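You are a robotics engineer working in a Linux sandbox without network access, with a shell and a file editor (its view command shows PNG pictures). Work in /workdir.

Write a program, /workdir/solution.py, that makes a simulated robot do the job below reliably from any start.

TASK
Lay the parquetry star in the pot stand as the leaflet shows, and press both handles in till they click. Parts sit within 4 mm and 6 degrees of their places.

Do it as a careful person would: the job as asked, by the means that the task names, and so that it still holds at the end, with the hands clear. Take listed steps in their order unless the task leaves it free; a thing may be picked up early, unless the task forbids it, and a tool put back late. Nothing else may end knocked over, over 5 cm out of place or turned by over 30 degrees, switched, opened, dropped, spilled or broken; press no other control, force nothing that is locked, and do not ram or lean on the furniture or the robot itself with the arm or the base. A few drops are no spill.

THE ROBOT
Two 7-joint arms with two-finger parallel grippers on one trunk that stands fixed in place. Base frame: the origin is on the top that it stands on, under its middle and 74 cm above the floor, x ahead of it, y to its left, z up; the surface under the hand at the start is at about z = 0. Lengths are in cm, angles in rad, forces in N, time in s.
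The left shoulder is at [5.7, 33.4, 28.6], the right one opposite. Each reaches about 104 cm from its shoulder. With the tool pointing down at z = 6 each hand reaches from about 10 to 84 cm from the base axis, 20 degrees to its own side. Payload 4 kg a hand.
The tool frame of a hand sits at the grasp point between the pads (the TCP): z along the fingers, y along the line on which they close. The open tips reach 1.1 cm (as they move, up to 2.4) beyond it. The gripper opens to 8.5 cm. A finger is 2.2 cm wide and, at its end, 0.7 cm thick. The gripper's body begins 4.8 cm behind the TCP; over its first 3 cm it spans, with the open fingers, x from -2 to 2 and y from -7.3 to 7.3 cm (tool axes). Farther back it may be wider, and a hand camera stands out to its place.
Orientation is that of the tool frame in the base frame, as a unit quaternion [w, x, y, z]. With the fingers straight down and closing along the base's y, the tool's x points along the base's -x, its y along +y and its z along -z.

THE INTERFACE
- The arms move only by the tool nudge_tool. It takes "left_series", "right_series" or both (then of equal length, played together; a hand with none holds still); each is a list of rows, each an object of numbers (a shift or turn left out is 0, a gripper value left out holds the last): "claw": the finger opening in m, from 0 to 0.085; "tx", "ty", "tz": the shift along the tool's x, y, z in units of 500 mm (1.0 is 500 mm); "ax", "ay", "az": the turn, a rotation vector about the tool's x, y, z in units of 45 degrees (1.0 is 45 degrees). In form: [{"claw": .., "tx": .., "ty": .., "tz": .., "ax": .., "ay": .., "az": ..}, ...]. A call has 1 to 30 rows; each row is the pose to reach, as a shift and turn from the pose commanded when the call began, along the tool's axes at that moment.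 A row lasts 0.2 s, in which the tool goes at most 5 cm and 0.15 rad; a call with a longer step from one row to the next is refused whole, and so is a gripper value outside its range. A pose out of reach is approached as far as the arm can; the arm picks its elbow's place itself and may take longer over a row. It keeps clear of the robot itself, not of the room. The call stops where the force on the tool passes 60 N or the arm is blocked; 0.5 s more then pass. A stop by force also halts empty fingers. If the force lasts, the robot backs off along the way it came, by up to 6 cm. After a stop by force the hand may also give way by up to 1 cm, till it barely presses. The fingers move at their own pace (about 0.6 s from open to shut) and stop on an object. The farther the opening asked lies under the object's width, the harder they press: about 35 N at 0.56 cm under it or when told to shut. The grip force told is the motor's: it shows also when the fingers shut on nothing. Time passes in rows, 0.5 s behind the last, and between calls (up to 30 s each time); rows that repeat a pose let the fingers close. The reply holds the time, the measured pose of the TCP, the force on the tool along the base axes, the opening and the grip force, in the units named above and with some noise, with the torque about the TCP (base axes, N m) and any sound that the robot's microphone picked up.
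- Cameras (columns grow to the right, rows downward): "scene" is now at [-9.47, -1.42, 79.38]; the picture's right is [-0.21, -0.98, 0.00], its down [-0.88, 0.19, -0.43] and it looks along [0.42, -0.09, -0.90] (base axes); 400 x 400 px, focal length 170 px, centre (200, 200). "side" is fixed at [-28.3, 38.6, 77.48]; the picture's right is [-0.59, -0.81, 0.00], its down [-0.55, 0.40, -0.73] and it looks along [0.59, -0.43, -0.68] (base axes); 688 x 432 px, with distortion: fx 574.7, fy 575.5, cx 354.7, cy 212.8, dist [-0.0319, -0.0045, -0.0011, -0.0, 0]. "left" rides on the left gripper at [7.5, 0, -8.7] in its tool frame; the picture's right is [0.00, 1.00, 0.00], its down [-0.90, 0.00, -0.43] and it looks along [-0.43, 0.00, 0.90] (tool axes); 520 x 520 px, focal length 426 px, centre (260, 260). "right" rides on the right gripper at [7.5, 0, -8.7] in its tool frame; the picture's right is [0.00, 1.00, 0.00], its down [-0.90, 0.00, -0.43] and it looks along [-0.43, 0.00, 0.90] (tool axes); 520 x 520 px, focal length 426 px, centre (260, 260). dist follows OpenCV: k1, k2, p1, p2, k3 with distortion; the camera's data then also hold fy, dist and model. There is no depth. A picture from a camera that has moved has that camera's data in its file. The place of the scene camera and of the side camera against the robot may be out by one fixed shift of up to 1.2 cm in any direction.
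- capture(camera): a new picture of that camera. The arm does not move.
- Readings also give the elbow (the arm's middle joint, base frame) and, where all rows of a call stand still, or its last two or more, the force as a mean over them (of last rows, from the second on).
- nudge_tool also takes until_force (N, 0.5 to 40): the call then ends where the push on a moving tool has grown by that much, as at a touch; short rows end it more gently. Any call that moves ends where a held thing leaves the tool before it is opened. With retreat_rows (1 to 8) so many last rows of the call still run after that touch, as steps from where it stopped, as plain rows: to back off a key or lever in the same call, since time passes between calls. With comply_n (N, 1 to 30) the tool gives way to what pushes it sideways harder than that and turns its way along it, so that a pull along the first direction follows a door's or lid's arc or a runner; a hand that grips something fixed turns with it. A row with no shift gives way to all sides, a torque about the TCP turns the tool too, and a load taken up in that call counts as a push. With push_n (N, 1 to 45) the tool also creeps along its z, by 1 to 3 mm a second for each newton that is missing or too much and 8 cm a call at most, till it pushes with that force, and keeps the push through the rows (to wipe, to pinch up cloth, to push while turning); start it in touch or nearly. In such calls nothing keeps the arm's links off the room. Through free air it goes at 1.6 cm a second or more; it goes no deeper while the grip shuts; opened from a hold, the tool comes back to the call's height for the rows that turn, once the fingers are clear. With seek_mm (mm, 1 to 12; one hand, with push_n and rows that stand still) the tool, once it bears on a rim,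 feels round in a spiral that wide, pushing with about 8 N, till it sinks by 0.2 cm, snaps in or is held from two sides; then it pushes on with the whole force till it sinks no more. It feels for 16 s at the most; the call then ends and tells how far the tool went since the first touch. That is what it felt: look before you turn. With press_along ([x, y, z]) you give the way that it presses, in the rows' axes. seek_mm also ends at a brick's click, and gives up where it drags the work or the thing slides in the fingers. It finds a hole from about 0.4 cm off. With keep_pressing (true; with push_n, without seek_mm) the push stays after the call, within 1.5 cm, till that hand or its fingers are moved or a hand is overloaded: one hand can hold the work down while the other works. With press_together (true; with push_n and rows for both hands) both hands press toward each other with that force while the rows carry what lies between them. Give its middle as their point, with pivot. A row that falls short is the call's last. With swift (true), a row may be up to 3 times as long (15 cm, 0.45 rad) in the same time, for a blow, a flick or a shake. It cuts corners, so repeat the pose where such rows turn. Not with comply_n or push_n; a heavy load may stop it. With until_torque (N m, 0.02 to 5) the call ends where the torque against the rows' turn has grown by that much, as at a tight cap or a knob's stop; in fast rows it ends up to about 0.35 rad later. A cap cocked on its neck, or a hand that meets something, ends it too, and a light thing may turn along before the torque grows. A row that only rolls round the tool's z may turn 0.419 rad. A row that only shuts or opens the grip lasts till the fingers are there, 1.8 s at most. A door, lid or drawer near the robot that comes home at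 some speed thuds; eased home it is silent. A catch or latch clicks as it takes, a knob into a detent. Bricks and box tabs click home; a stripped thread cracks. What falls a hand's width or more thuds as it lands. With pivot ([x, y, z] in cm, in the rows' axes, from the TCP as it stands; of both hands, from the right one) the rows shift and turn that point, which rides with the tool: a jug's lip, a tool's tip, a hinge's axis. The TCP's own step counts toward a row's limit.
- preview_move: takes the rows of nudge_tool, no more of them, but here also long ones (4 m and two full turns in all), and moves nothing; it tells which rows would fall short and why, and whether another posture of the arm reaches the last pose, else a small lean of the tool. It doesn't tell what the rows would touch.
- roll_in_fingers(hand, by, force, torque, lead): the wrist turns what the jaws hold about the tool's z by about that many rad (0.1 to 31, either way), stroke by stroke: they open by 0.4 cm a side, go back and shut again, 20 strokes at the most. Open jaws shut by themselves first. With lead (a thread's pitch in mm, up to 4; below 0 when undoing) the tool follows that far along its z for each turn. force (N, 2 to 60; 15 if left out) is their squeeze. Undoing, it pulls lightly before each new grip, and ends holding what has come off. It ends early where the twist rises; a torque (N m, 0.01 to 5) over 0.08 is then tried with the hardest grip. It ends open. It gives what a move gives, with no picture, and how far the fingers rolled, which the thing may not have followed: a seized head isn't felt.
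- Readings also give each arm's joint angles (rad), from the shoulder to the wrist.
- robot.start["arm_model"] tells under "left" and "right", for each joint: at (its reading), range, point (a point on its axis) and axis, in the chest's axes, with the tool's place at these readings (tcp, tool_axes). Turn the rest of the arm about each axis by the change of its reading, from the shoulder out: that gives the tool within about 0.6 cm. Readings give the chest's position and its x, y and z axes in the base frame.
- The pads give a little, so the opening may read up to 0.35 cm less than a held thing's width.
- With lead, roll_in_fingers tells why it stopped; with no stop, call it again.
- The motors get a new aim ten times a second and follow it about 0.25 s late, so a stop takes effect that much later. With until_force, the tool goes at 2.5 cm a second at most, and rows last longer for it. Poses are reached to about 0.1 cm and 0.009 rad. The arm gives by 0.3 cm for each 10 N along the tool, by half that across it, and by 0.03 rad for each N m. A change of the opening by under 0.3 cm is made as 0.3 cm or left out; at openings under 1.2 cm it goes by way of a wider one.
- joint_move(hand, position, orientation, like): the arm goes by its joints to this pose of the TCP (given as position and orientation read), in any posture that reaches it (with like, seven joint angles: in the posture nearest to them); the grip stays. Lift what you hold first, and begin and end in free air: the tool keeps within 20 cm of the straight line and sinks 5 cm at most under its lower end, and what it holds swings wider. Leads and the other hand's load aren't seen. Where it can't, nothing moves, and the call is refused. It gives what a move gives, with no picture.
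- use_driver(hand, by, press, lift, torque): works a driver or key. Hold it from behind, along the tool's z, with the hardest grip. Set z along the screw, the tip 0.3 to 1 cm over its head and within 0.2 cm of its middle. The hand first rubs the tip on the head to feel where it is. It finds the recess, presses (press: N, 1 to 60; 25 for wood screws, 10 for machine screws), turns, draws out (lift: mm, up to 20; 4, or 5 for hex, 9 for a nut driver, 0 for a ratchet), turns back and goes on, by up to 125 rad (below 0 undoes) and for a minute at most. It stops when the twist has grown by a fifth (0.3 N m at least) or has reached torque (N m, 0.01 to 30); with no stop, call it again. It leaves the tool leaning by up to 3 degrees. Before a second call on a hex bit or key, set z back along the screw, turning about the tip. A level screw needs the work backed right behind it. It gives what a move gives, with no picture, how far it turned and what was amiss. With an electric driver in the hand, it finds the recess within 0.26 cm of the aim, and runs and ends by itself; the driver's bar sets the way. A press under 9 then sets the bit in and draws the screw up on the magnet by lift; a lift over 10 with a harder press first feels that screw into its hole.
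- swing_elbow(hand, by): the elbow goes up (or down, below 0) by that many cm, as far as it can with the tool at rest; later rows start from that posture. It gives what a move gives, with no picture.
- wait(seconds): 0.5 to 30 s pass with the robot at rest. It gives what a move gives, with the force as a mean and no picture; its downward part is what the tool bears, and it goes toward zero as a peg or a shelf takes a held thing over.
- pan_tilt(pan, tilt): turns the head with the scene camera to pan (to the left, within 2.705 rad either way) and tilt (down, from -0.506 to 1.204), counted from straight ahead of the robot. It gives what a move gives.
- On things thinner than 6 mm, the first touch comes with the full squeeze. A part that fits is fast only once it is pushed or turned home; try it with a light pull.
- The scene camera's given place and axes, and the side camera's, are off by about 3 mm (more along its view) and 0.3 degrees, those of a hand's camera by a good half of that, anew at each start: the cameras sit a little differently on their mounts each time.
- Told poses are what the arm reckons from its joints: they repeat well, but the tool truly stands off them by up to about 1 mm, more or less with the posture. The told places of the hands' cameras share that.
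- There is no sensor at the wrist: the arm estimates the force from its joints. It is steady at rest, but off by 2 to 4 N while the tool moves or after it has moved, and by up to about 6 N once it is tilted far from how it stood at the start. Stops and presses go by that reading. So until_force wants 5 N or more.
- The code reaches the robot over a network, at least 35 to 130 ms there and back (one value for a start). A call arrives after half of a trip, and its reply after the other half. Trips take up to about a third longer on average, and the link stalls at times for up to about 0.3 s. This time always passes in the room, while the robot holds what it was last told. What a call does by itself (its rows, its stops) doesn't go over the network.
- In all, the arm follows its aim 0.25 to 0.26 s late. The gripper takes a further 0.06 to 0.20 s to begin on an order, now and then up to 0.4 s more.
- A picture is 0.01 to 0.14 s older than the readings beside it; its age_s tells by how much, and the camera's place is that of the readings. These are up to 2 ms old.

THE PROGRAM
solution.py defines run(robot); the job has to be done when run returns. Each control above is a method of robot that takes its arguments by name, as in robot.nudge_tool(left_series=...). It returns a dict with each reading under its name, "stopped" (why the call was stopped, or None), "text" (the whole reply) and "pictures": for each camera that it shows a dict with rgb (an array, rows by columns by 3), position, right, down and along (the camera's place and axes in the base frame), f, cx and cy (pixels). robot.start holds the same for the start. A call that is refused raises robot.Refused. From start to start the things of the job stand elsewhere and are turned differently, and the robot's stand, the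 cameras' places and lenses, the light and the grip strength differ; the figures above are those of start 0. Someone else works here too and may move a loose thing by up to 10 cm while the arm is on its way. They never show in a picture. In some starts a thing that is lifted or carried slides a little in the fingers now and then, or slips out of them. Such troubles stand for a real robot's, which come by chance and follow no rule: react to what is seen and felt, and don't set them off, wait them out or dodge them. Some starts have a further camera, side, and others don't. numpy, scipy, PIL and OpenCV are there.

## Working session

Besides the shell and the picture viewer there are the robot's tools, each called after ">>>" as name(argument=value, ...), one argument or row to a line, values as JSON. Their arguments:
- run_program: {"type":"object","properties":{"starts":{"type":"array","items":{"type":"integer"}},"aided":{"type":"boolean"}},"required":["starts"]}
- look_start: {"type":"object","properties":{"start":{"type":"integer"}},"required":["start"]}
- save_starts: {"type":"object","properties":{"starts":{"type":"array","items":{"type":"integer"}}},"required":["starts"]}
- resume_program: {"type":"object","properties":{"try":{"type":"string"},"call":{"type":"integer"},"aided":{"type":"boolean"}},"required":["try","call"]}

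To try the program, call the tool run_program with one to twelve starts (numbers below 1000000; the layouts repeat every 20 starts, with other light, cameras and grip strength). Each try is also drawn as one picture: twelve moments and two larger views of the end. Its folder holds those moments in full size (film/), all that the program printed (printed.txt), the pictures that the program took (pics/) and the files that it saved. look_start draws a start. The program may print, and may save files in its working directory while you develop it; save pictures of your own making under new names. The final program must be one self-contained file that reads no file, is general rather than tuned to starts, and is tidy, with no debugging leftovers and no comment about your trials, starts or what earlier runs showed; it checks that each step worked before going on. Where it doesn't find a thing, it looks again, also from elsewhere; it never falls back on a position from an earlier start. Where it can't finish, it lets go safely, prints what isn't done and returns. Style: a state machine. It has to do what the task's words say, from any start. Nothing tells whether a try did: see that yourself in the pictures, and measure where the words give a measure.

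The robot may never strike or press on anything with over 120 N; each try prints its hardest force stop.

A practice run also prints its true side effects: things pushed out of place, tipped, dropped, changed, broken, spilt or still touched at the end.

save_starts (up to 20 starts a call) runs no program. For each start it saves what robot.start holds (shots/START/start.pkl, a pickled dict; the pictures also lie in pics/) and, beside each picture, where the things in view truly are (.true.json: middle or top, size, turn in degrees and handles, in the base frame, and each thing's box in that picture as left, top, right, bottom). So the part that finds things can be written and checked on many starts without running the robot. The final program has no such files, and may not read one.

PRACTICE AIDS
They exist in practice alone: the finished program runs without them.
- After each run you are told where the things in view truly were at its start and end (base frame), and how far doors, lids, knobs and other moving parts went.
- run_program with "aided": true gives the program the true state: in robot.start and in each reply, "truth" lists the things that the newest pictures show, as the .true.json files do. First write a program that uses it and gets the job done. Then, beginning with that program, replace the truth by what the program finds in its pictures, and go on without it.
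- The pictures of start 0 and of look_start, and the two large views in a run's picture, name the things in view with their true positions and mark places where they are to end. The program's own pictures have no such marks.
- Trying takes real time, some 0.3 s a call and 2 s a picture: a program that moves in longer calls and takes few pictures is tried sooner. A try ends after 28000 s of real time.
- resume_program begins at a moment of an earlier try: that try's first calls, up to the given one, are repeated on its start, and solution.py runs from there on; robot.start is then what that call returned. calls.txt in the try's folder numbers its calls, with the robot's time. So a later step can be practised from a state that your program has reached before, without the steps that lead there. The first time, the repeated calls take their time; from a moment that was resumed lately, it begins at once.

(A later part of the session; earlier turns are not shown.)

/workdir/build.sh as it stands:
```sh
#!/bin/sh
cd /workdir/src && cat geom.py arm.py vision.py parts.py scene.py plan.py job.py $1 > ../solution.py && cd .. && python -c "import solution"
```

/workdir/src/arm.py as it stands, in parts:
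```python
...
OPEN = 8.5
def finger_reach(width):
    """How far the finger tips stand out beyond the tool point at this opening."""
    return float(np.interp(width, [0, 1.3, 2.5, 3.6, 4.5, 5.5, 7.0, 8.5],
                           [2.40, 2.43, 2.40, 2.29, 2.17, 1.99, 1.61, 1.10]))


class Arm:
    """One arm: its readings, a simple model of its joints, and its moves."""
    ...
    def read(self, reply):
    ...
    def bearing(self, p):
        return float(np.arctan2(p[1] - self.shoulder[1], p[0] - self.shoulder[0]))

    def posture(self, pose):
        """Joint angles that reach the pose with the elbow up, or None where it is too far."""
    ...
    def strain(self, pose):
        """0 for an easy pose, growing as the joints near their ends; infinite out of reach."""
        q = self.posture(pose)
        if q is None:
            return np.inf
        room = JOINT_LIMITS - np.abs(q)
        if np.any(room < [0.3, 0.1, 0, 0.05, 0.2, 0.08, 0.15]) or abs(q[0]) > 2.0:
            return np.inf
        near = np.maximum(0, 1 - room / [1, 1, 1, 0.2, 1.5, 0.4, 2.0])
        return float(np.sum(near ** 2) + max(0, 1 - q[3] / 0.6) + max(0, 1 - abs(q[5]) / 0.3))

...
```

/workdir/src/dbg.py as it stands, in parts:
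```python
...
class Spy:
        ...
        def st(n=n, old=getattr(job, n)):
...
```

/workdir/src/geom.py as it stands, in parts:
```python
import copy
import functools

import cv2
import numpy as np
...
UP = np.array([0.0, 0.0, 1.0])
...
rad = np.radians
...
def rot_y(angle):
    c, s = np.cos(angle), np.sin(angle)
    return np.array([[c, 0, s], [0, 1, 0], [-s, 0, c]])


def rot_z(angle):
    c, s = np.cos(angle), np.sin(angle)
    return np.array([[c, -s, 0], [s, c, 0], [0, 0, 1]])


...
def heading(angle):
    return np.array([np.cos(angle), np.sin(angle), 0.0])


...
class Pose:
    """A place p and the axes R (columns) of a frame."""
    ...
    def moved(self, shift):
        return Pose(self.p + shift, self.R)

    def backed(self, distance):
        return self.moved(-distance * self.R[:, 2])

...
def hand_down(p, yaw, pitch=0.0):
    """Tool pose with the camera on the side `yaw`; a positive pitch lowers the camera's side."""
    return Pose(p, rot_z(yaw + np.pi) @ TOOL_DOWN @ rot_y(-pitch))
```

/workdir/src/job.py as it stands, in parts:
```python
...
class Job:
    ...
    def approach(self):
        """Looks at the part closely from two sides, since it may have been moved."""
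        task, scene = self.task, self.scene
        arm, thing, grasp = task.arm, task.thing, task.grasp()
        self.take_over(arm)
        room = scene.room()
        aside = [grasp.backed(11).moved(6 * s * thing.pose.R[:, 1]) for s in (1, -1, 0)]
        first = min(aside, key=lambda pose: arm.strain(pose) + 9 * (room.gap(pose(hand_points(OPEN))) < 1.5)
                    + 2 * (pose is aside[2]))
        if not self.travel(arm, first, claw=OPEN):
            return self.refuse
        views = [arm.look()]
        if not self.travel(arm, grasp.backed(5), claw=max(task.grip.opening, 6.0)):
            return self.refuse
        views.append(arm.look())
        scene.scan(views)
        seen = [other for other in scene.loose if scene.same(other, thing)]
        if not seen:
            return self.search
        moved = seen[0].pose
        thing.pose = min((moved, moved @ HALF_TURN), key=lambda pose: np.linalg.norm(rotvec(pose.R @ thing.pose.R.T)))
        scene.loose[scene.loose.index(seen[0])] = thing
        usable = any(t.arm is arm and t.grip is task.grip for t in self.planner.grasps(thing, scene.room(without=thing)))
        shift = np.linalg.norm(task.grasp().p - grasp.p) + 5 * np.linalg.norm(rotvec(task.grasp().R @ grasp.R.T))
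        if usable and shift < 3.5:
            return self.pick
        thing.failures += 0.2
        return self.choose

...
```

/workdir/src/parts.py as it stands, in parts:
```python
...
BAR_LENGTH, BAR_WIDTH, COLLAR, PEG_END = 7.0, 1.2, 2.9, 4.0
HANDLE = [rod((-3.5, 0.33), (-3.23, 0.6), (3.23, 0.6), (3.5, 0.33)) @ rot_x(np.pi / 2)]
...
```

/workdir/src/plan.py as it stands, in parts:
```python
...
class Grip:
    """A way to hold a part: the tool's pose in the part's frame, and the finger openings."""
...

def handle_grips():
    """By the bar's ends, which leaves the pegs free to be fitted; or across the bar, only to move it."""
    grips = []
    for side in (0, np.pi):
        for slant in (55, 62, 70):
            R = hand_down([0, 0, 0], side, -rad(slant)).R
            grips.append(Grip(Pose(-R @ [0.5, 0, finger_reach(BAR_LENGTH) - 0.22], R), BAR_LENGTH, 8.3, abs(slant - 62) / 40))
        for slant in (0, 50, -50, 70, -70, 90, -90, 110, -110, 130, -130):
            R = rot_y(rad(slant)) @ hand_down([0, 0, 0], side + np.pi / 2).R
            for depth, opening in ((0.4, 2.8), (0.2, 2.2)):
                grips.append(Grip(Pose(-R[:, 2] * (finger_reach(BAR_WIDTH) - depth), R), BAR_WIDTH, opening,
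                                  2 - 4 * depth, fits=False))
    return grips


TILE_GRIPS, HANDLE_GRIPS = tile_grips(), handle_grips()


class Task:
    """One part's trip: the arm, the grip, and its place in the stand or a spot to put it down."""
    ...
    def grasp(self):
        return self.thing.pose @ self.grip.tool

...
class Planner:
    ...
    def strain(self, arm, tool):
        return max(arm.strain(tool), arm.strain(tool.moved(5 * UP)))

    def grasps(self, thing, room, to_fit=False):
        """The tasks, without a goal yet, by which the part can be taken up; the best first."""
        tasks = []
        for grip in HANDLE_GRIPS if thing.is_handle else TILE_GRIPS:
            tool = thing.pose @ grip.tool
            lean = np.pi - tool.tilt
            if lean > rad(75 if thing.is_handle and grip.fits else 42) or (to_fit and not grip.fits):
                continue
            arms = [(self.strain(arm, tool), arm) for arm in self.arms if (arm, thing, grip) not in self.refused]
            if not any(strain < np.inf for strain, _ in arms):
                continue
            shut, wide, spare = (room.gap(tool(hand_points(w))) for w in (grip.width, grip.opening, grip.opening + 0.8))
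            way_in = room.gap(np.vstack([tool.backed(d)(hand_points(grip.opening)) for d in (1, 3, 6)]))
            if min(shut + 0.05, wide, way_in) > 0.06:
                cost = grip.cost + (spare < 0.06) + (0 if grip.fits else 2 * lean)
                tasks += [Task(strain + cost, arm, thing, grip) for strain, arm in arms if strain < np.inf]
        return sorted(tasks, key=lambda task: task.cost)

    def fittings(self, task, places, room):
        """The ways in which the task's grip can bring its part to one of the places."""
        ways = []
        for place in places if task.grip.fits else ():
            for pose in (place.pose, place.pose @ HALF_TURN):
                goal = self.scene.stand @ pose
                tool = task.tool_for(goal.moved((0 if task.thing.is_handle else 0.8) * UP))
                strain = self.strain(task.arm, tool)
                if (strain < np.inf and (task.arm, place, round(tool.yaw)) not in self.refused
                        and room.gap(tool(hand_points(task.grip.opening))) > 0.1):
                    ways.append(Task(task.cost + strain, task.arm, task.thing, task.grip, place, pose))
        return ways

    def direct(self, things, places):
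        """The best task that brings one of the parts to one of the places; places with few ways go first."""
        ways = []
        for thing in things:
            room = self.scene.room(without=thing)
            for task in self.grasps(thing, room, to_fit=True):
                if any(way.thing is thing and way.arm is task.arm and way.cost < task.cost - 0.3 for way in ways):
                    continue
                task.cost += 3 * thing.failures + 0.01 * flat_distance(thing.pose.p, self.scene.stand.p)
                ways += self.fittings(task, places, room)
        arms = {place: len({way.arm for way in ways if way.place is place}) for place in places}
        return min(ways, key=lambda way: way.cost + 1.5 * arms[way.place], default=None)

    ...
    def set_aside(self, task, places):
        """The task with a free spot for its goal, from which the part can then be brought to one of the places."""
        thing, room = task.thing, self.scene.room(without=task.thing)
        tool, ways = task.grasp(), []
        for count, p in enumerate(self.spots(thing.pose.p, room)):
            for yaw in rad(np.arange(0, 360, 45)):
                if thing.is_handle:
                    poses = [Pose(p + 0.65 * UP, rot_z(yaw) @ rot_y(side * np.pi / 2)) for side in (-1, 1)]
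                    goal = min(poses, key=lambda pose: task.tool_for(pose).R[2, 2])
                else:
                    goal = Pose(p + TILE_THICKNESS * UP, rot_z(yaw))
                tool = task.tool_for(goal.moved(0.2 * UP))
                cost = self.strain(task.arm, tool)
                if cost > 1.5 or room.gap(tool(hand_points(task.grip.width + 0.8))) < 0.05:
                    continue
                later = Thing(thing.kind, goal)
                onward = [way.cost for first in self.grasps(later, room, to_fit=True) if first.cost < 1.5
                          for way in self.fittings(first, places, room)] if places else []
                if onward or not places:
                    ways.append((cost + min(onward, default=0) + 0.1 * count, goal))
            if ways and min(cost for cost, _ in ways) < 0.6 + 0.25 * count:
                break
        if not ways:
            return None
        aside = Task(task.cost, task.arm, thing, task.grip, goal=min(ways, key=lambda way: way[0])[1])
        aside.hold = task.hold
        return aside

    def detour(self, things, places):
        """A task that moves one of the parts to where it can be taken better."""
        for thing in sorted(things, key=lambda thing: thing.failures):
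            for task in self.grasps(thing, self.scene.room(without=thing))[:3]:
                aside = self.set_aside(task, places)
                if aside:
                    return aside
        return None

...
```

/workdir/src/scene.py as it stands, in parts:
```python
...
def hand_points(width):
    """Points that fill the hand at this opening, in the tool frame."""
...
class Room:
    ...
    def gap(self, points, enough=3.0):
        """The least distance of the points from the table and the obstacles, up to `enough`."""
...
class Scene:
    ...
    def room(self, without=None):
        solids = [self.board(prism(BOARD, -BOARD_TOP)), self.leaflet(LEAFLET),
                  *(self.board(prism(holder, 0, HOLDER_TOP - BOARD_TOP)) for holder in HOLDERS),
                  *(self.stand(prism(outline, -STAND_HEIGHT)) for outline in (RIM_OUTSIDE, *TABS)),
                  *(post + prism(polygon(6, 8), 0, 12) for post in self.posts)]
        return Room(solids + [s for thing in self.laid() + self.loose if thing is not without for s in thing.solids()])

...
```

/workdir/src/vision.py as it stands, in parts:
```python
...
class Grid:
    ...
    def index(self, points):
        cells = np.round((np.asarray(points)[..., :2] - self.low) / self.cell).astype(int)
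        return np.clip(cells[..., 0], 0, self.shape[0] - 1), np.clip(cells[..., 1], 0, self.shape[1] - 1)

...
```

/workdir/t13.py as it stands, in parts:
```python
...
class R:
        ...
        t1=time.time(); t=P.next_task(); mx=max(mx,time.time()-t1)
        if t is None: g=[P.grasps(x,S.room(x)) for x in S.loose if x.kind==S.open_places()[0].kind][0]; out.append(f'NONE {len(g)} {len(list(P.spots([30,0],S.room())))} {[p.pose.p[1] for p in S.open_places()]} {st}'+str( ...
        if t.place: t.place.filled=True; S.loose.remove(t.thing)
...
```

```bash
cd /workdir && cat > t15.py <<'EOF'
exec(open('t13.py').read().split('for s in range')[0])
r=R(0); arms=[Arm(r,h) for h in('left','right')]
for st,y in(((27,-15),9.81),((27,-10),9.81),((27,-5),-9.81)):
  for side in(0,np.pi):
    for a in arms:
      print(st,y,'from','-y' if side==0 else '+y',a.side,end=' ')
      for sl in(50,60,70):
        Rr=hand_down([0,0,0],side,-rad(sl)).R; tool=Pose([st[0],st[1]+y,5.5],rot_z(np.pi/2))@Pose(-Rr@[.5,0,1.39],Rr)
        q=a.posture(tool); print(None if q is None else q[[0,1,3,4,5,6]],end=' ')
      print()
print(r.start['arm_model']['left']['range'])
EOF
python t15.py
```

```text
(27, -15) 9.81 from -y left [ 1.25  1.24  0.88  0.25  1.86 -2.86] [ 1.26  1.41  0.62  0.31  2.11 -2.82] [ 1.27  1.63  0.25  0.43  2.41 -2.71] 
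(27, -15) 9.81 from -y right [ 0.13  0.89  2.63 -1.97  0.97 -2.69] [-0.02  1.09  2.6  -1.84  1.12 -2.53] [-0.13  1.27  2.52 -1.69  1.22 -2.45] 
(27, -15) 9.81 from +y left [ 0.56  0.84  2.51  0.89 -1.    0.21] [ 0.44  1.04  2.53  0.96 -1.27  0.41] [ 0.35  1.24  2.49  1.09 -1.46  0.55] 
(27, -15) 9.81 from +y right [ 1.19  1.04  1.39  0.29  1.55 -2.9 ] [ 1.21  1.18  1.23  0.31  1.74 -2.9 ] [ 1.23  1.32  1.08  0.35  1.93 -2.89] 
(27, -10) 9.81 from -y left [ 1.22  1.13  1.15  0.26  1.7  -2.88] [ 1.24  1.28  0.96  0.3   1.91 -2.87] [ 1.25  1.43  0.77  0.35  2.12 -2.84] 
(27, -10) 9.81 from -y right [ 0.35  0.87  2.59  1.01 -1.01  0.35] [ 0.21  1.08  2.58 -2.02  1.22 -2.6 ] [ 0.11  1.27  2.52 -1.87  1.36 -2.48] 
(27, -10) 9.81 from +y left [ 0.37  0.87  2.58  1.   -1.01  0.34] [ 0.23  1.07  2.58 -2.03  1.23 -2.61] [ 0.12  1.27  2.52 -1.88  1.37 -2.48] 
(27, -10) 9.81 from +y right [ 1.22  1.13  1.17  0.27  1.69 -2.88] [ 1.24  1.27  0.98  0.3   1.9  -2.87] [ 1.25  1.42  0.79  0.35  2.1  -2.84] 
(27, -5) -9.81 from -y left None None None 
(27, -5) -9.81 from -y right [-0.32  0.87  2.6  -1.54  0.82 -2.71] [-0.45  1.04  2.53 -1.4   0.91 -2.65] [-0.53  1.2   2.43 -1.26  1.02 -2.64] 
(27, -5) -9.81 from +y left [ 0.82  0.82  2.32  0.75 -0.87 -0.01] [ 0.75  0.98  2.36  0.75 -1.19  0.16] [ 0.69  1.16  2.35  0.82 -1.47  0.29] 
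(27, -5) -9.81 from +y right [ 1.12  0.93  1.74  0.35  1.31 -2.93] [ 1.15  1.06  1.61  0.37  1.48 -2.95] [ 1.16  1.19  1.49  0.38  1.65 -2.96] 
[[-3.05433, 3.05433], [-2.19911, 2.19911], [-3.05433, 3.05433], [0.03491, 2.53073], [-3.05433, 3.05433], [-2.04204, 2.04204], [-3.05433, 3.05433]]
```

```bash
cd /workdir && python - <<'EOF'
s=open('src/plan.py').read()
a=s.index('def handle_grips'); b=s.index('TILE_GRIPS, HANDLE')
s=s[:a]+'''def handle_grips():
    """By the bar's ends, which leaves the pegs in view to be fitted; or across the bar, only to move it."""
    grips = []
    for side in (0, np.pi):
        for slant in (52, 61, 70):
            R = hand_down([0, 0, 0], side, -rad(slant)).R
            tool = Pose(-R @ [0.5, 0, finger_reach(BAR_LENGTH) - 0.22], R)
            grips.append(Grip(tool, BAR_LENGTH, 8.3, abs(slant - 61) / 60))
        for slant, pitch, (depth, opening) in itertools.product(
                rad([0, 50, -50, 70, -70, 90, -90, 110, -110, 130, -130]), rad([0, -22, 22]), ((0.4, 2.8), (0.2, 2.2))):
            R = rot_y(slant) @ hand_down([0, 0, 0], side + np.pi / 2, pitch).R
            tool = Pose(-R[:, 2] * (finger_reach(BAR_WIDTH) - depth + 0.7 * abs(pitch)), R)
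            grips.append(Grip(tool, BAR_WIDTH, opening, 2 - 4 * depth + 2 * abs(pitch), fits=False))
    return grips


'''+s[b:]
a=s.index('    def grasps('); b=s.index('    def fittings')
s=s[:a]+'''    def graspable(self, thing, grip, room):
        """Whether the hand has room to come in and shut."""
        tool = thing.pose @ grip.tool
        way_in = [tool.backed(d)(hand_points(grip.opening + 0.3)) for d in (0, 1, 3, 6)]
        return room.gap(tool(hand_points(grip.width)), 0.1) > 0 and room.gap(np.vstack(way_in), 0.1) > 0.06

    def grasps(self, thing, room, to_fit=False):
        """The tasks, without a goal yet, by which the part can be taken up; the best first."""
        tasks = []
        for grip in HANDLE_GRIPS if thing.is_handle else TILE_GRIPS:
            tool = thing.pose @ grip.tool
            lean = np.pi - tool.tilt
            if lean < rad(75 if thing.is_handle and grip.fits else 42) and (grip.fits or not to_fit):
                tasks += [Task(self.strain(arm, tool) + grip.cost + (0 if grip.fits else 2 * lean), arm, thing, grip)
                          for arm in self.arms if (arm, thing, grip) not in self.refused]
        return (task for task in sorted(tasks, key=lambda task: task.cost)
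                if task.cost < np.inf and self.graspable(thing, task.grip, room))

'''+s[b:]
s=s.replace('''            for task in self.grasps(thing, self.scene.room(without=thing))[:3]:''','''            for task in itertools.islice(self.grasps(thing, self.scene.room(without=thing)), 3):''')
s=s.replace("to_fit=True) if first.cost < 1.5\n","to_fit=True)\n")
s=s.replace("            if ways and min(cost for cost, _ in ways) < 0.6 + 0.25 * count:\n","            if ways and min(cost for cost, _ in ways) < 0.6 + 0.3 * count:\n")
s=s.replace("room.gap(tool(hand_points(task.grip.opening))) > 0.1)","room.gap(tool(hand_points(task.grip.opening)), 0.2) > 0.1)").replace("room.gap(tool(hand_points(task.grip.width + 0.8))) < 0.05","room.gap(tool(hand_points(task.grip.width + 0.8)), 0.1) < 0.05")
s=s.replace('''        return min(ways, key=lambda way: way.cost + 1.5 * arms[way.place], default=None)''','''        return min(ways, key=lambda way: way.cost + 1.5 * arms[way.place], default=None)''')
open('src/plan.py','w').write(s)
s=open('src/geom.py').read()
s=s.replace("import functools\n","import functools\nimport itertools\n")
open('src/geom.py','w').write(s)
s=open('src/arm.py').read()
s=s.replace("[0.3, 0.1, 0, 0.05, 0.2, 0.08, 0.15]","[0.3, 0.1, 0, 0.04, 0.2, 0.08, 0.09]")
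open('src/arm.py','w').write(s)
s=open('src/job.py').read()
s=s.replace('''        usable = any(t.arm is arm and t.grip is task.grip for t in self.planner.grasps(thing, scene.room(without=thing)))
''','''        usable = self.planner.graspable(thing, task.grip, scene.room(without=thing)) and arm.strain(task.grasp()) < np.inf
''')
s=s.replace('''        aside = [grasp.backed(11).moved(6 * s * thing.pose.R[:, 1]) for s in (1, -1, 0)]
        first = min(aside, key=lambda pose: arm.strain(pose) + 9 * (room.gap(pose(hand_points(OPEN))) < 1.5)
                    + 2 * (pose is aside[2]))
''','''        outward = heading(arm.bearing(grasp.p))
        aside = [grasp.backed(9).moved(2 * UP + 6 * s * way) for way in (thing.pose.R[:, 1] * [1, 1, 0], outward) for s in (1, -1)]
        first = min(aside, key=lambda pose: arm.strain(pose) + 9 * (room.gap(pose(hand_points(OPEN))) < 1.5)
                    + 0.5 * aside.index(pose))
''')
open('src/job.py','w').write(s)
s=open('t13.py').read()
s=s.replace("g=[P.grasps(x,S.room(x))","g=[list(P.grasps(x,S.room(x)))")
open('t13.py','w').write(s)
EOF
python t13.py; ./build.sh dbg.py
```

```text
0 16 hL1.9 hR1.3 1.7
1 16 hL1.3 NONE 6 24 [np.float64(-9.81)] [32.0, -5.0, 1.8][('handle', array([ 27.81, -43.17,   0.62]))] 1.7
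2 16 hR0.1* hL1.3 hR0.4* hL0.4 1.4
3 16 hL1.3 hR1.7* hL0.3 1.2
4 16 hR1.3 hR1.6 1.2
5 16 hL1.2 hR1.5 1.1
6 16 cL2.9 rR0.6* hR1.4 hR0.7* hL0.2 1.0
7 16 hL1.6 hR1.2 1.4
8 16 hL1.3 hR1.2 1.1
9 16 hL1.2 NONE 0 24 [np.float64(-9.81)] [32.0, 5.0, 1.8][('handle', array([ 28.3 , -31.08,   0.6 ]))] 1.4
10 16 hL0.6 hR1.5 1.3
11 16 hL1.4 hR3.3* hL1.2 1.4
12 16 hL0.4 hL1.5 1.1
13 16 hR0.1* hL0.3 hR0.4* hR1.4 1.2
14 16 hR1.2 hR1.5 1.7
15 16 hL1.6 hR1.9* hL0.3 1.4
16 16 hL0.3 hR0.5 1.1
17 16 hR0.3 hR1.2 1.8
18 16 hR1.5 hL0.8 1.5
19 16 hL2.0 hR2.7 1.6
```

>>> run_program(
  starts=[16],
  aided=true,
)

```text
start 16: the program ran to its end; ended at 73 s after 76 calls; force stops 0; side effects: none; picture: runs/010_start16/film.png
truly, at the start (base frame, cm): cream diamond middle [32.0, 24.3, 1.6], turned 24.0 degrees; black diamond middle [23.2, 16.5, 1.6], turned -14.0 degrees; cream diamond middle [23.2, -23.7, 1.6], turned -14.0 degrees; black diamond middle [32.0, -17.1, 1.6], turned 24.0 degrees; cream diamond middle [40.8, 16.5, 1.6], turned -8.0 degrees; black diamond middle [44.6, -25.5, 1.6], turned 157.0 degrees; red diamond middle [32.0, 17.1, 1.6], turned 24.0 degrees; red diamond middle [20.2, 24.8, 1.6], turned -64.0 degrees; red diamond middle [32.6, 38.5, 0.7], turned -17.0 degrees; red diamond middle [17.9, -3.6, 1.4], turned -101.0 degrees; red diamond middle [40.8, -16.5, 1.6], turned -8.0 degrees; red diamond middle [32.0, -24.3, 1.6], turned 24.0 degrees; bar handle middle [40.9, 32.5, 1.5], turned -68.0 degrees; bar handle middle [37.9, -44.1, 0.6], turned -95.0 degrees; pot stand middle [32.0, 0.0, 1.8], turned -90.0 degrees; parquetry project board middle [32.0, 0.0, 1.2], turned -90.0 degrees
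truly, at the end (base frame, cm): cream diamond middle [32.0, 24.3, 1.6], turned 24.0 degrees; black diamond middle [23.2, 16.5, 1.6], turned -14.0 degrees; cream diamond middle [23.2, -23.7, 1.6], turned -14.0 degrees; black diamond middle [32.0, -17.1, 1.6], turned 24.0 degrees; cream diamond middle [40.9, 16.5, 1.6], turned -8.0 degrees; black diamond middle [44.6, -25.5, 1.6], turned 157.0 degrees; red diamond middle [32.0, 17.1, 1.6], turned 24.0 degrees; red diamond middle [20.2, 24.8, 1.6], turned -64.0 degrees; red diamond middle [32.6, 38.5, 0.7], turned -17.0 degrees; red diamond middle [17.9, -3.6, 1.4], turned -101.0 degrees; red diamond middle [40.8, -16.5, 1.6], turned -8.0 degrees; red diamond middle [32.0, -24.3, 1.6], turned 24.0 degrees; bar handle middle [40.9, 32.5, 1.5], turned -68.0 degrees; bar handle middle [37.9, -44.1, 0.6], turned -95.0 degrees; pot stand middle [32.0, 0.0, 1.8], turned -90.0 degrees; parquetry project board middle [32.0, 0.0, 1.2], turned -90.0 degrees
s) + self.find_handles(views)
            ~~~~~~~~~~~~~~~^^^^^^^
  File "solution.py", line 946, in find_tiles
    if (not near or self.on_leaflet(guess.p, view) or not tile_colour(guess, [view])
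                                                          ~~~~~~~~~~~^^^^^^^^^^^^^^^
  File "solution.py", line 663, in tile_colour
    tones += list(view.tones(view.sample(cv2.blur(view.rgb, (5, 5)), uv))[view.sees(uv, view.without(hiding))])
                  ~~~~~~~~~~^^^^^^^^^^^^^^^^^^^^^^^^^^^^^^^^^^^^^^^^^^^^^
  File "solution.py", line 340, in tones
    log = np.log(rgb + 4) - self.tint
          ~~~~~~~~~~~~~~~~^~~~~~~~~~~
TypeError: unsupported operand type(s) for -: 'float' and 'NoneType'

73s sim 66s real {'survey': 1, 'approach': 1, 'pick': 1, 'put_aside': 1}
```

```bash
cd /workdir && ls runs/010_start16 && cut -c1-330 runs/010_start16/log.txt | head -30
```

```text
calls.txt
film
film.png
log.txt
looks.pkl
pics
printed.txt
solution.py
   0    24s survey>choose cream:2 black:1 red:3 handle:1  cpu 6.3
    [1] preview 'right hand would fall short: row 17, 18, 19, 20, 21, 22 (row 17: joint 6, 7 at its end (1 is at the shoulder); short by 1.2 cm and 2.217 rad; another posture of the arm reaches the last pose)'
    [3] preview 'right hand would fall short: row 17, 18, 19, 20, 21, 22 (row 17: joint 6, 7 at its end (1 is at the shoulder); short by 1.2 cm and 2.217 rad; another posture of the arm reaches the last pose)'
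    [4] preview 'right hand would fall short: row 17, 18, 19, 20, 21, 22 (row 17: joint 6, 7 at its end (1 is at the shoulder); short by 1.3 cm and 2.443 rad; another posture of the arm reaches the last pose)'
    [15] preview 'left hand would fall short: row 7, 8 (row 7: the arm would meet the other arm; short by 2.0 cm and 0.0 rad; no clear posture reaches the last pose from here; it does with the tool turned by [0.0, -0.262, 0.0] rad about the base axes)'
    [17] preview 'left hand would fall short: row 7, 8 (row 7: the arm would meet the other arm; short by 2.0 cm and 0.0 rad; no clear posture reaches the last pose from here; it does with the tool turned by [0.0, -0.262, 0.0] rad about the base axes)'
    [18] preview 'left hand would fall short: row 7, 8 (row 7: the arm would meet the other arm; short by 2.7 cm and 0.017 rad; no clear posture reaches the last pose from here; it does with the tool turned by [0.0, -0.262, 0.0] rad about the base axes)'
    [21] preview 'right hand would fall short: row 20, 21 (row 20: joint 6, 7 at its end (1 is at the shoulder); short by 1.5 cm and 2.723 rad; another posture of the arm reaches the last pose)'
    [23] preview 'right hand would fall short: row 20, 21 (row 20: joint 6, 7 at its end (1 is at the shoulder); short by 1.5 cm and 2.723 rad; another posture of the arm reaches the last pose)'
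    [24] preview 'right hand would fall short: row 20, 21 (row 20: joint 6, 7 at its end (1 is at the shoulder); short by 1.5 cm and 2.932 rad; another posture of the arm reaches the last pose)'
    [25] preview 'right hand would fall short: row 15, 16 (row 15: joint 6, 7 at its end (1 is at the shoulder); short by 1.1 cm and 2.094 rad; another posture of the arm reaches the last pose)'
    [27] preview 'right hand would fall short: row 15, 16 (row 15: joint 6, 7 at its end (1 is at the shoulder); short by 1.1 cm and 2.094 rad; another posture of the arm reaches the last pose)'
    [28] preview 'right hand would fall short: row 15, 16 (row 15: joint 6, 7 at its end (1 is at the shoulder); short by 1.2 cm and 2.356 rad; another posture of the arm reaches the last pose)'
    [29] preview 'right hand would fall short: row 12, 13 (row 12: joint 6, 7 at its end (1 is at the shoulder); short by 0.7 cm and 1.606 rad; another posture of the arm reaches the last pose)'
    [31] preview 'right hand would fall short: row 12, 13 (row 12: joint 6, 7 at its end (1 is at the shoulder); short by 0.7 cm and 1.606 rad; another posture of the arm reaches the last pose)'
    [32] preview 'right hand would fall short: row 12, 13 (row 12: joint 6, 7 at its end (1 is at the shoulder); short by 0.8 cm and 1.885 rad; another posture of the arm reaches the last pose)'
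    [33] preview 'right hand would fall short: row 14, 15 (row 14: joint 6, 7 at its end (1 is at the shoulder); short by 0.2 cm and 1.431 rad; another posture of the arm reaches the last pose)'
    [35] preview 'right hand would fall short: row 14, 15 (row 14: joint 6, 7 at its end (1 is at the shoulder); short by 0.2 cm and 1.431 rad; another posture of the arm reaches the last pose)'
    [36] preview 'right hand would fall short: row 14, 15 (row 14: joint 6, 7 at its end (1 is at the shoulder); short by 0.3 cm and 1.676 rad; another posture of the arm reaches the last pose)'
  36    24s choose>approach cream [40.82 16.35  2.19] left w3.55/4.7 cost 0.2 -> 1 q3 1.44  cpu 0.4
  36    39s approach>pick err [ 0.06 -0.    0.  ] yaw 0.3 tilt 0.0/0  cpu 1.1
    [37] preview 'right hand would fall short: row 17, 18, 19, 20, 21, 22 (row 17: joint 6, 7 at its end (1 is at the shoulder); short by 1.2 cm and 2.217 rad; another posture of the arm reaches the last pose)'
    [39] preview 'right hand would fall short: row 17, 18, 19, 20, 21, 22 (row 17: joint 6, 7 at its end (1 is at the shoulder); short by 1.2 cm and 2.217 rad; another posture of the arm reaches the last pose)'
    [40] preview 'right hand would fall short: row 17, 18, 19, 20, 21, 22 (row 17: joint 6, 7 at its end (1 is at the shoulder); short by 1.3 cm and 2.443 rad; another posture of the arm reaches the last pose)'
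  46    51s pick>carry   cpu 0.0
  57    52s carry>put_aside   cpu 0.0
    [58] preview 'left hand would fall short: row 4, 5, 6, 7, 8 (row 4: the arm would meet the other arm; short by 0.8 cm and 0.035 rad; no clear posture reaches the last pose from here; it does with the tool turned by [0.192, -0.192, 0.0] rad about the base axes)'
    [60] preview 'left hand would fall short: row 4, 5, 6, 7, 8 (row 4: the arm would meet the other arm; short by 0.9 cm and 0.035 rad; no clear posture reaches the last pose from here; it does with the tool turned by [0.192, -0.192, 0.0] rad about the base axes)'
    [61] preview 'left hand would fall short: row 4, 5, 6, 7, 8 (row 4: the arm would meet the other arm; short by 1.3 cm and 0.052 rad; no clear posture reaches the last pose from here; it does with the tool turned by [0.192, -0.192, 0.0] rad about the base axes)'
  61    58s put_aside>choose   cpu 0.2
```

```bash
cd /workdir && cat > t16.py <<'EOF'
exec(open('t13.py').read().split('for s in range')[0])
for s in range(20):
    r=R(s); print(s,*[(a.pose.p.round(0),a.joints.round(1),a.posture(a.pose)[6].round(1)) for a in [Arm(r,h) for h in('left','right')]])
EOF
python t16.py | sed 's/array//g; s/np.float64//g'; sed -n 1,12p runs/010_start16/calls.txt | cut -c1-200
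```

```text
0 (([40., 23., 30.]), ([-0.7,  0.5, -1.5,  1.7,  0.5,  1.4,  2.3]), (2.8)) (([45., -9., 31.]), ([ 0.3,  0.4, -0.4,  1.4,  0.2,  1.4,  2.5]), (2.6))
1 (([54., 41., 26.]), ([ 0.5,  0.7,  1.2,  1.4, -0.6,  1.4, -2.5]), (-3.0)) (([45., -7., 30.]), ([ 0.4,  0.4, -0.3,  1.4,  0.1,  1.4,  2.5]), (2.6))
2 (([49., 23., 25.]), ([-0.3,  0.5, -0.8,  1.6,  0.4,  1.2,  2.6]), (2.9)) (([37., -8., 36.]), ([ 0.4,  0.2, -0.3,  1.5,  0.1,  1.5,  2.4]), (2.5))
3 (([42., 18., 28.]), ([ 0. ,  0.3, -0.5,  1.7,  0.1,  1.2,  2.6]), (2.7)) (([ 43., -15.,  36.]), ([-0.1,  0.3, -0.7,  1.4,  0.2,  1.5,  2.5]), (2.7))
4 (([43., 17., 31.]), ([-0. ,  0.3, -0.6,  1.6,  0.2,  1.3,  2.6]), (2.7)) (([ 48., -25.,  28.]), ([-0.5,  0.6, -1.2,  1.5,  0.5,  1.4,  2.4]), (2.9))
5 (([44., 31., 25.]), ([-0.8,  0.6, -1.4,  1.7,  0.6,  1.3,  2.5]), (3.1)) (([45., -9., 27.]), ([ 0.2,  0.4, -0.5,  1.5,  0.2,  1.3,  2.4]), (2.6))
6 (([45., 10., 25.]), ([ 0.2,  0.4, -0.5,  1.5,  0.2,  1.2,  2.4]), (2.6)) (([ 51., -30.,  27.]), ([-0.5,  0.6, -1. ,  1.5,  0.5,  1.3,  2.6]), (3.1))
7 (([43., 16., 29.]), ([-0.1,  0.3, -0.7,  1.6,  0.2,  1.3,  2.5]), (2.7)) (([ 41., -21.,  33.]), ([-0.5,  0.3, -1.1,  1.6,  0.3,  1.4,  2.5]), (2.8))
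8 (([42., 18., 33.]), ([-0. ,  0.3, -0.6,  1.5,  0.1,  1.4,  2.6]), (2.7)) (([ 43., -16.,  33.]), ([-0.1,  0.3, -0.8,  1.5,  0.2,  1.4,  2.5]), (2.7))
9 (([43., 50., 25.]), ([ 0.1,  0.3,  0.7,  1.7, -0.2,  1.2, -2.5]), (-2.7)) (([38., -3., 29.]), ([ 0.7,  0.3, -0.1,  1.5,  0. ,  1.3,  2.3]), (2.4))
10 (([37.,  8., 33.]), ([ 0.4,  0.2, -0.3,  1.6,  0.1,  1.4,  2.4]), (2.5)) (([ 46., -29.,  28.]), ([-0.8,  0.7, -1.5,  1.6,  0.7,  1.5,  2.3]), (3.1))
11 (([41., 22., 34.]), ([-0.7,  0.5, -1.5,  1.6,  0.5,  1.5,  2.3]), (2.8)) (([ 43., -17.,  35.]), ([-0.2,  0.3, -0.8,  1.5,  0.2,  1.5,  2.5]), (2.7))
12 (([40., 23., 32.]), ([-0.6,  0.3, -1.2,  1.7,  0.3,  1.4,  2.5]), (2.8)) (([ 36., -11.,  36.]), ([ 0.3,  0.2, -0.4,  1.5,  0.1,  1.5,  2.4]), (2.5))
13 (([37.,  8., 34.]), ([ 0.5,  0.2, -0.3,  1.5,  0.1,  1.4,  2.4]), (2.5)) (([ 47., -28.,  31.]), ([-0.7,  0.6, -1.4,  1.5,  0.6,  1.5,  2.4]), (3.0))
14 (([44., 14., 25.]), ([-0. ,  0.4, -0.7,  1.6,  0.3,  1.2,  2.4]), (2.7)) (([ 43., -17.,  30.]), ([-0.2,  0.3, -0.8,  1.6,  0.2,  1.3,  2.5]), (2.7))
15 (([43., 16., 28.]), ([-0.1,  0.3, -0.7,  1.6,  0.2,  1.3,  2.5]), (2.7)) (([ 40., -23.,  33.]), ([-0.7,  0.3, -1.3,  1.7,  0.3,  1.4,  2.5]), (2.9))
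16 (([42., 39., 29.]), ([ 0.8,  0.3,  1.4,  1.8, -0.3,  1.3, -2.5]), (-3.0)) (([38., -2., 35.]), ([ 0.8,  0.3, -0. ,  1.3,  0. ,  1.5,  2.4]), (2.4))
17 (([47., 45., 27.]), ([ 0.4,  0.4,  1.1,  1.6, -0.4,  1.3, -2.4]), (-2.9)) (([45., -7., 25.]), ([ 0.3,  0.5, -0.4,  1.5,  0.2,  1.2,  2.4]), (2.6))
18 (([36., 12., 36.]), ([ 0.2,  0.1, -0.5,  1.6,  0.1,  1.5,  2.5]), (2.5)) (([ 48., -26.,  29.]), ([-0.6,  0.6, -1.2,  1.5,  0.5,  1.4,  2.4]), (3.0))
19 (([44., 31., 29.]), ([-0.9,  0.7, -1.5,  1.7,  0.7,  1.5,  2.4]), (3.1)) (([ 45., -10.,  27.]), ([ 0.2,  0.4, -0.5,  1.5,  0.2,  1.3,  2.4]), (2.6))
1 0.1 s preview_move
2 1.0 s swing_elbow
3 1.1 s preview_move
4 1.2 s preview_move
5 1.3 s preview_move
6 7.1 s nudge_tool
7 9.1 s nudge_tool
8 9.2 s capture
9 9.3 s preview_move
10 11.6 s nudge_tool
11 11.7 s capture
12 11.8 s preview_move
```

```bash
cd /workdir && ls && wc -l src/*.py && cat build.sh && cat src/geom.py src/arm.py
```

```text
all.txt
base.py
build.sh
cal.py
dv.py
lib.py
mont.py
pics
runs
shots
solution.py
src
start0
t1.py
t10.py
t11.py
t12.py
t13.py
t14.py
t15.py
t16.py
t2.py
t3.py
t4.py
t5.py
t6.py
t7.py
t8.py
t9.py
v
  174 src/arm.py
   55 src/dbg.py
   96 src/geom.py
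  387 src/job.py
  262 src/parts.py
  169 src/plan.py
  211 src/scene.py
  255 src/vision.py
 1609 total
#!/bin/sh
cd /workdir/src && cat geom.py arm.py vision.py parts.py scene.py plan.py job.py $1 > ../solution.py && cd .. && python -c "import solution"
import copy
import functools
import itertools

import cv2
import numpy as np
from scipy import ndimage
from scipy.spatial import ConvexHull
from scipy.spatial.transform import Rotation

# ---------------------------------------------------------------- geometry (cm, rad)

UP = np.array([0.0, 0.0, 1.0])
TOOL_DOWN = np.diag([-1.0, 1.0, -1.0])
rad = np.radians


def turn(vector):
    return Rotation.from_rotvec(vector).as_matrix()


def rot_x(angle):
    c, s = np.cos(angle), np.sin(angle)
    return np.array([[1, 0, 0], [0, c, -s], [0, s, c]])


def rot_y(angle):
    c, s = np.cos(angle), np.sin(angle)
    return np.array([[c, 0, s], [0, 1, 0], [-s, 0, c]])


def rot_z(angle):
    c, s = np.cos(angle), np.sin(angle)
    return np.array([[c, -s, 0], [s, c, 0], [0, 0, 1]])


def rotvec(matrix):
    return Rotation.from_matrix(matrix).as_rotvec()


def wrap(angle, period=2 * np.pi):
    return (angle + period / 2) % period - period / 2


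def unit(v):
    return v / (np.linalg.norm(v, axis=-1, keepdims=True) + 1e-12)


def heading(angle):
    return np.array([np.cos(angle), np.sin(angle), 0.0])


def swing(a, b):
    """Rotation vector of the shortest turn that takes the direction a to b."""
    axis = np.cross(a, b)
    return unit(axis) * np.arctan2(np.linalg.norm(axis), a @ b)


def flat_distance(a, b):
    return float(np.hypot(a[0] - b[0], a[1] - b[1]))


class Pose:
    """A place p and the axes R (columns) of a frame."""

    def __init__(self, p, R=np.eye(3)):
        self.p = np.array(p, float)
        self.R = np.array(R, float)

    def __matmul__(self, other):
        return Pose(self.p + self.R @ other.p, self.R @ other.R)

    def __call__(self, points):
        return np.asarray(points, float) @ self.R.T + self.p

    def inverse(self):
        return Pose(-self.R.T @ self.p, self.R.T)

    def moved(self, shift):
        return Pose(self.p + shift, self.R)

    def backed(self, distance):
        return self.moved(-distance * self.R[:, 2])

    @property
    def yaw(self):
        return float(np.arctan2(self.R[1, 0], self.R[0, 0]))

    @property
    def tilt(self):
        return float(np.arccos(np.clip(self.R[2, 2], -1, 1)))


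def hand_down(p, yaw, pitch=0.0):
    """Tool pose with the camera on the side `yaw`; a positive pitch lowers the camera's side."""
    return Pose(p, rot_z(yaw + np.pi) @ TOOL_DOWN @ rot_y(-pitch))


# ---------------------------------------------------------------- arms

JOINT_LIMITS = np.array([3.05, 2.19, 3.05, 2.53, 3.05, 2.04, 3.05])
OPEN = 8.5


def finger_reach(width):
    """How far the finger tips stand out beyond the tool point at this opening."""
    return float(np.interp(width, [0, 1.3, 2.5, 3.6, 4.5, 5.5, 7.0, 8.5],
                           [2.40, 2.43, 2.40, 2.29, 2.17, 1.99, 1.61, 1.10]))


class Arm:
    """One arm: its readings, a simple model of its joints, and its moves."""

    def __init__(self, robot, side):
        self.robot, self.side = robot, side
        model = robot.start["arm_model"][side]
        points = np.array(model["point"]) + robot.start["chest position"]
        self.shoulder = np.array([points[0, 0], points[0, 1], points[1, 2]])
        self.upper = np.linalg.norm(points[3] - points[1])
        self.fore = np.linalg.norm(points[5] - points[3])
        self.hand = np.linalg.norm(np.array(model["tcp"]) - model["point"][5])
        self.sign = -np.sign(model["axis"][0][2])
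        self.mount, self.tint = Pose([0, 0, 0]), None
        self.heard = ""
        self.read(robot.start)
        self.aim = self.pose

    def read(self, reply):
        w, x, y, z = reply[self.side + "_orientation"]
        self.pose = Pose(reply[self.side + "_position"], Rotation.from_quat([x, y, z, w]).as_matrix())
        self.width = reply[self.side + "_width"]
        self.force = np.array(reply[self.side + "_force"])
        self.joints = np.array(reply[self.side + "_joint angles"])
        self.stopped = reply["stopped"]
        self.heard += " ".join(str(v) for k, v in reply.items() if "sound" in k or "heard" in k)

    def bearing(self, p):
        return float(np.arctan2(p[1] - self.shoulder[1], p[0] - self.shoulder[0]))

    def posture(self, pose):
        """Joint angles that reach the pose with the elbow up, or None where it is too far."""
        wrist = pose.backed(self.hand).p
        v = wrist - self.shoulder
        d, a, b = np.linalg.norm(v), self.upper, self.fore
        if not abs(a - b) < d < a + b - 0.1:
            return None
        elbow = np.arccos((d * d - a * a - b * b) / (2 * a * b))
        lift = np.arccos(v[2] / d) - np.arccos((a * a + d * d - b * b) / (2 * a * d))
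        bearing = self.bearing(wrist)
        M = (rot_z(bearing) @ rot_y(lift + elbow)).T @ pose.R @ rot_z(np.pi)
        side = 1.0 if M[0, 2] > -0.5 * abs(M[1, 2]) else -1.0
        roll = np.arctan2(side * M[1, 2], side * M[0, 2])
        bend = side * np.arccos(np.clip(M[2, 2], -1, 1))
        twist = np.arctan2(side * M[2, 1], -side * M[2, 0])
        s = self.sign
        return np.array([-s * bearing, lift, 0.0, elbow, s * roll, bend, s * twist])

    def strain(self, pose):
        """0 for an easy pose, growing as the joints near their ends; infinite out of reach."""
        q = self.posture(pose)
        if q is None:
            return np.inf
        room = JOINT_LIMITS - np.abs(q)
        if np.any(room < [0.3, 0.1, 0, 0.04, 0.2, 0.08, 0.09]) or abs(q[0]) > 2.0:
            return np.inf
        near = np.maximum(0, 1 - room / [1, 1, 1, 0.2, 1.5, 0.4, 2.0])
        return float(np.sum(near ** 2) + max(0, 1 - q[3] / 0.6) + max(0, 1 - abs(q[5]) / 0.3))

    def spin(self, pose, q):
        """The tool's lean off straight down, and its turn counted from the middle of the wrist's range."""
        lean = swing(-UP, pose.R[:, 2])
        wound = 0.0 if q is None else -self.sign * (q[4] + q[6])
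        return lean, wound + wrap(Pose(pose.p, turn(-lean) @ pose.R).yaw - self.bearing(pose.p) - wound)

    def way_to(self, goal):
        """Way points to the goal that keep off the own shoulder and the ends of the wrist's range."""
        start = self.aim
        (lean_a, spin_a), (lean_b, spin_b) = self.spin(start, self.joints), self.spin(goal, self.posture(goal))
        inner = min(28.0, flat_distance(start.p, self.shoulder), flat_distance(goal.p, self.shoulder))
        n = 1 + int(max(np.linalg.norm(goal.p - start.p) / 3, abs(spin_b - spin_a) / 0.25,
                        np.linalg.norm(lean_b - lean_a) / 0.2))
        way = []
        for t in np.arange(1, n) / n:
            p = start.p + t * (goal.p - start.p)
            p += heading(self.bearing(p)) * max(0.0, inner - flat_distance(p, self.shoulder))
            level = hand_down(p, self.bearing(p) + spin_a + t * (spin_b - spin_a))
            way.append(Pose(p, turn(lean_a + t * (lean_b - lean_a)) @ level.R))
        return [start, *way, goal]

    def row(self, pose, claw=None):
        local = self.aim.inverse() @ pose
        values = np.concatenate([local.p / 50, rotvec(local.R) / (np.pi / 4)])
        row = dict(zip(("tx", "ty", "tz", "ax", "ay", "az"), map(float, values)))
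        if claw is not None:
            row["claw"] = float(np.clip(claw / 100, 0, 0.085))
        return row

    def steps(self, way, step, angle):
        """The way cut into steps of at most that length and turn."""
        out, last = [], self.aim
        for pose in way:
            shift, spin = pose.p - last.p, rotvec(pose.R @ last.R.T)
            n = 1 + int(max(np.linalg.norm(shift) / step, np.linalg.norm(spin) / angle))
            out += [Pose(last.p + shift * k / n, turn(spin * k / n) @ last.R) for k in range(1, n + 1)]
            last = pose
        return out

    def can_follow(self, way):
        picks = np.unique(np.linspace(0, len(way) - 1, min(30, len(way))).round().astype(int))
        try:
            reply = self.robot.preview_move(**{self.side + "_series": [self.row(way[k]) for k in picks]})
        except self.robot.Refused:
            return False
        return "short" not in reply["text"]

    def settle(self, reply, goal):
        """Takes in the reply to a move, and tells whether the goal was reached."""
        self.read(reply)
        arrived = (not self.stopped and np.linalg.norm(self.pose.p - goal.p) < 0.35
                   and np.linalg.norm(rotvec(self.pose.R @ goal.R.T)) < 0.03)
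        self.aim = goal if arrived else self.pose
        return arrived

    def follow(self, way, step=4.0, claw=None, hold=0, **options):
        """Moves through the way points, and tells whether the last was reached."""
        poses = self.steps(way, step, 0.13)
        poses += poses[-1:] * hold
        while poses:
            turned = [np.linalg.norm(rotvec(self.aim.R.T @ pose.R)) > 2.6 for pose in poses[:30]]
            count = turned.index(True) if True in turned else 30
            part, poses = poses[:count], poses[count:]
            rows = [self.row(pose, claw) for pose in part]
            if not self.settle(self.robot.nudge_tool(**{self.side + "_series": rows}, **options), part[-1]):
                return False
        return True

    def move(self, pose, **options):
        return self.follow([pose], **options)

    def move_exactly(self, pose, point, tolerance=0.04, **options):
        """Moves there, and corrects until a point of the tool frame lies within the tolerance."""
        arrived = self.move(pose, **options)
        for _ in range(7):
            error = pose(point) - self.pose(point)
            if not arrived or np.linalg.norm(error * [1, 1, 0.5]) < tolerance:
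                break
            self.aim = pose.moved(-0.6 * error)
            arrived = self.move(pose, **options)
        return arrived

    def grip(self, width):
        self.move(self.aim, claw=width)

    def raise_elbow(self):
        self.settle(self.robot.swing_elbow(hand=self.side, by=30), self.aim)

    def look(self):
        picture = self.robot.capture(camera=self.side)["pictures"][self.side]
        return View(picture, self.pose, self.width, self.mount, self.tint)

    def swing_to(self, pose):
        """Goes to the pose by the joints, into the posture with the elbow up."""
        x, y, z, w = map(float, Rotation.from_matrix(pose.R).as_quat())
        like = self.posture(pose)
        try:
            reply = self.robot.joint_move(hand=self.side, position=pose.p.tolist(), orientation=[w, x, y, z],
                                          **({} if like is None else {"like": like.tolist()}))
        except self.robot.Refused:
            return False
        return self.settle(reply, pose)
```

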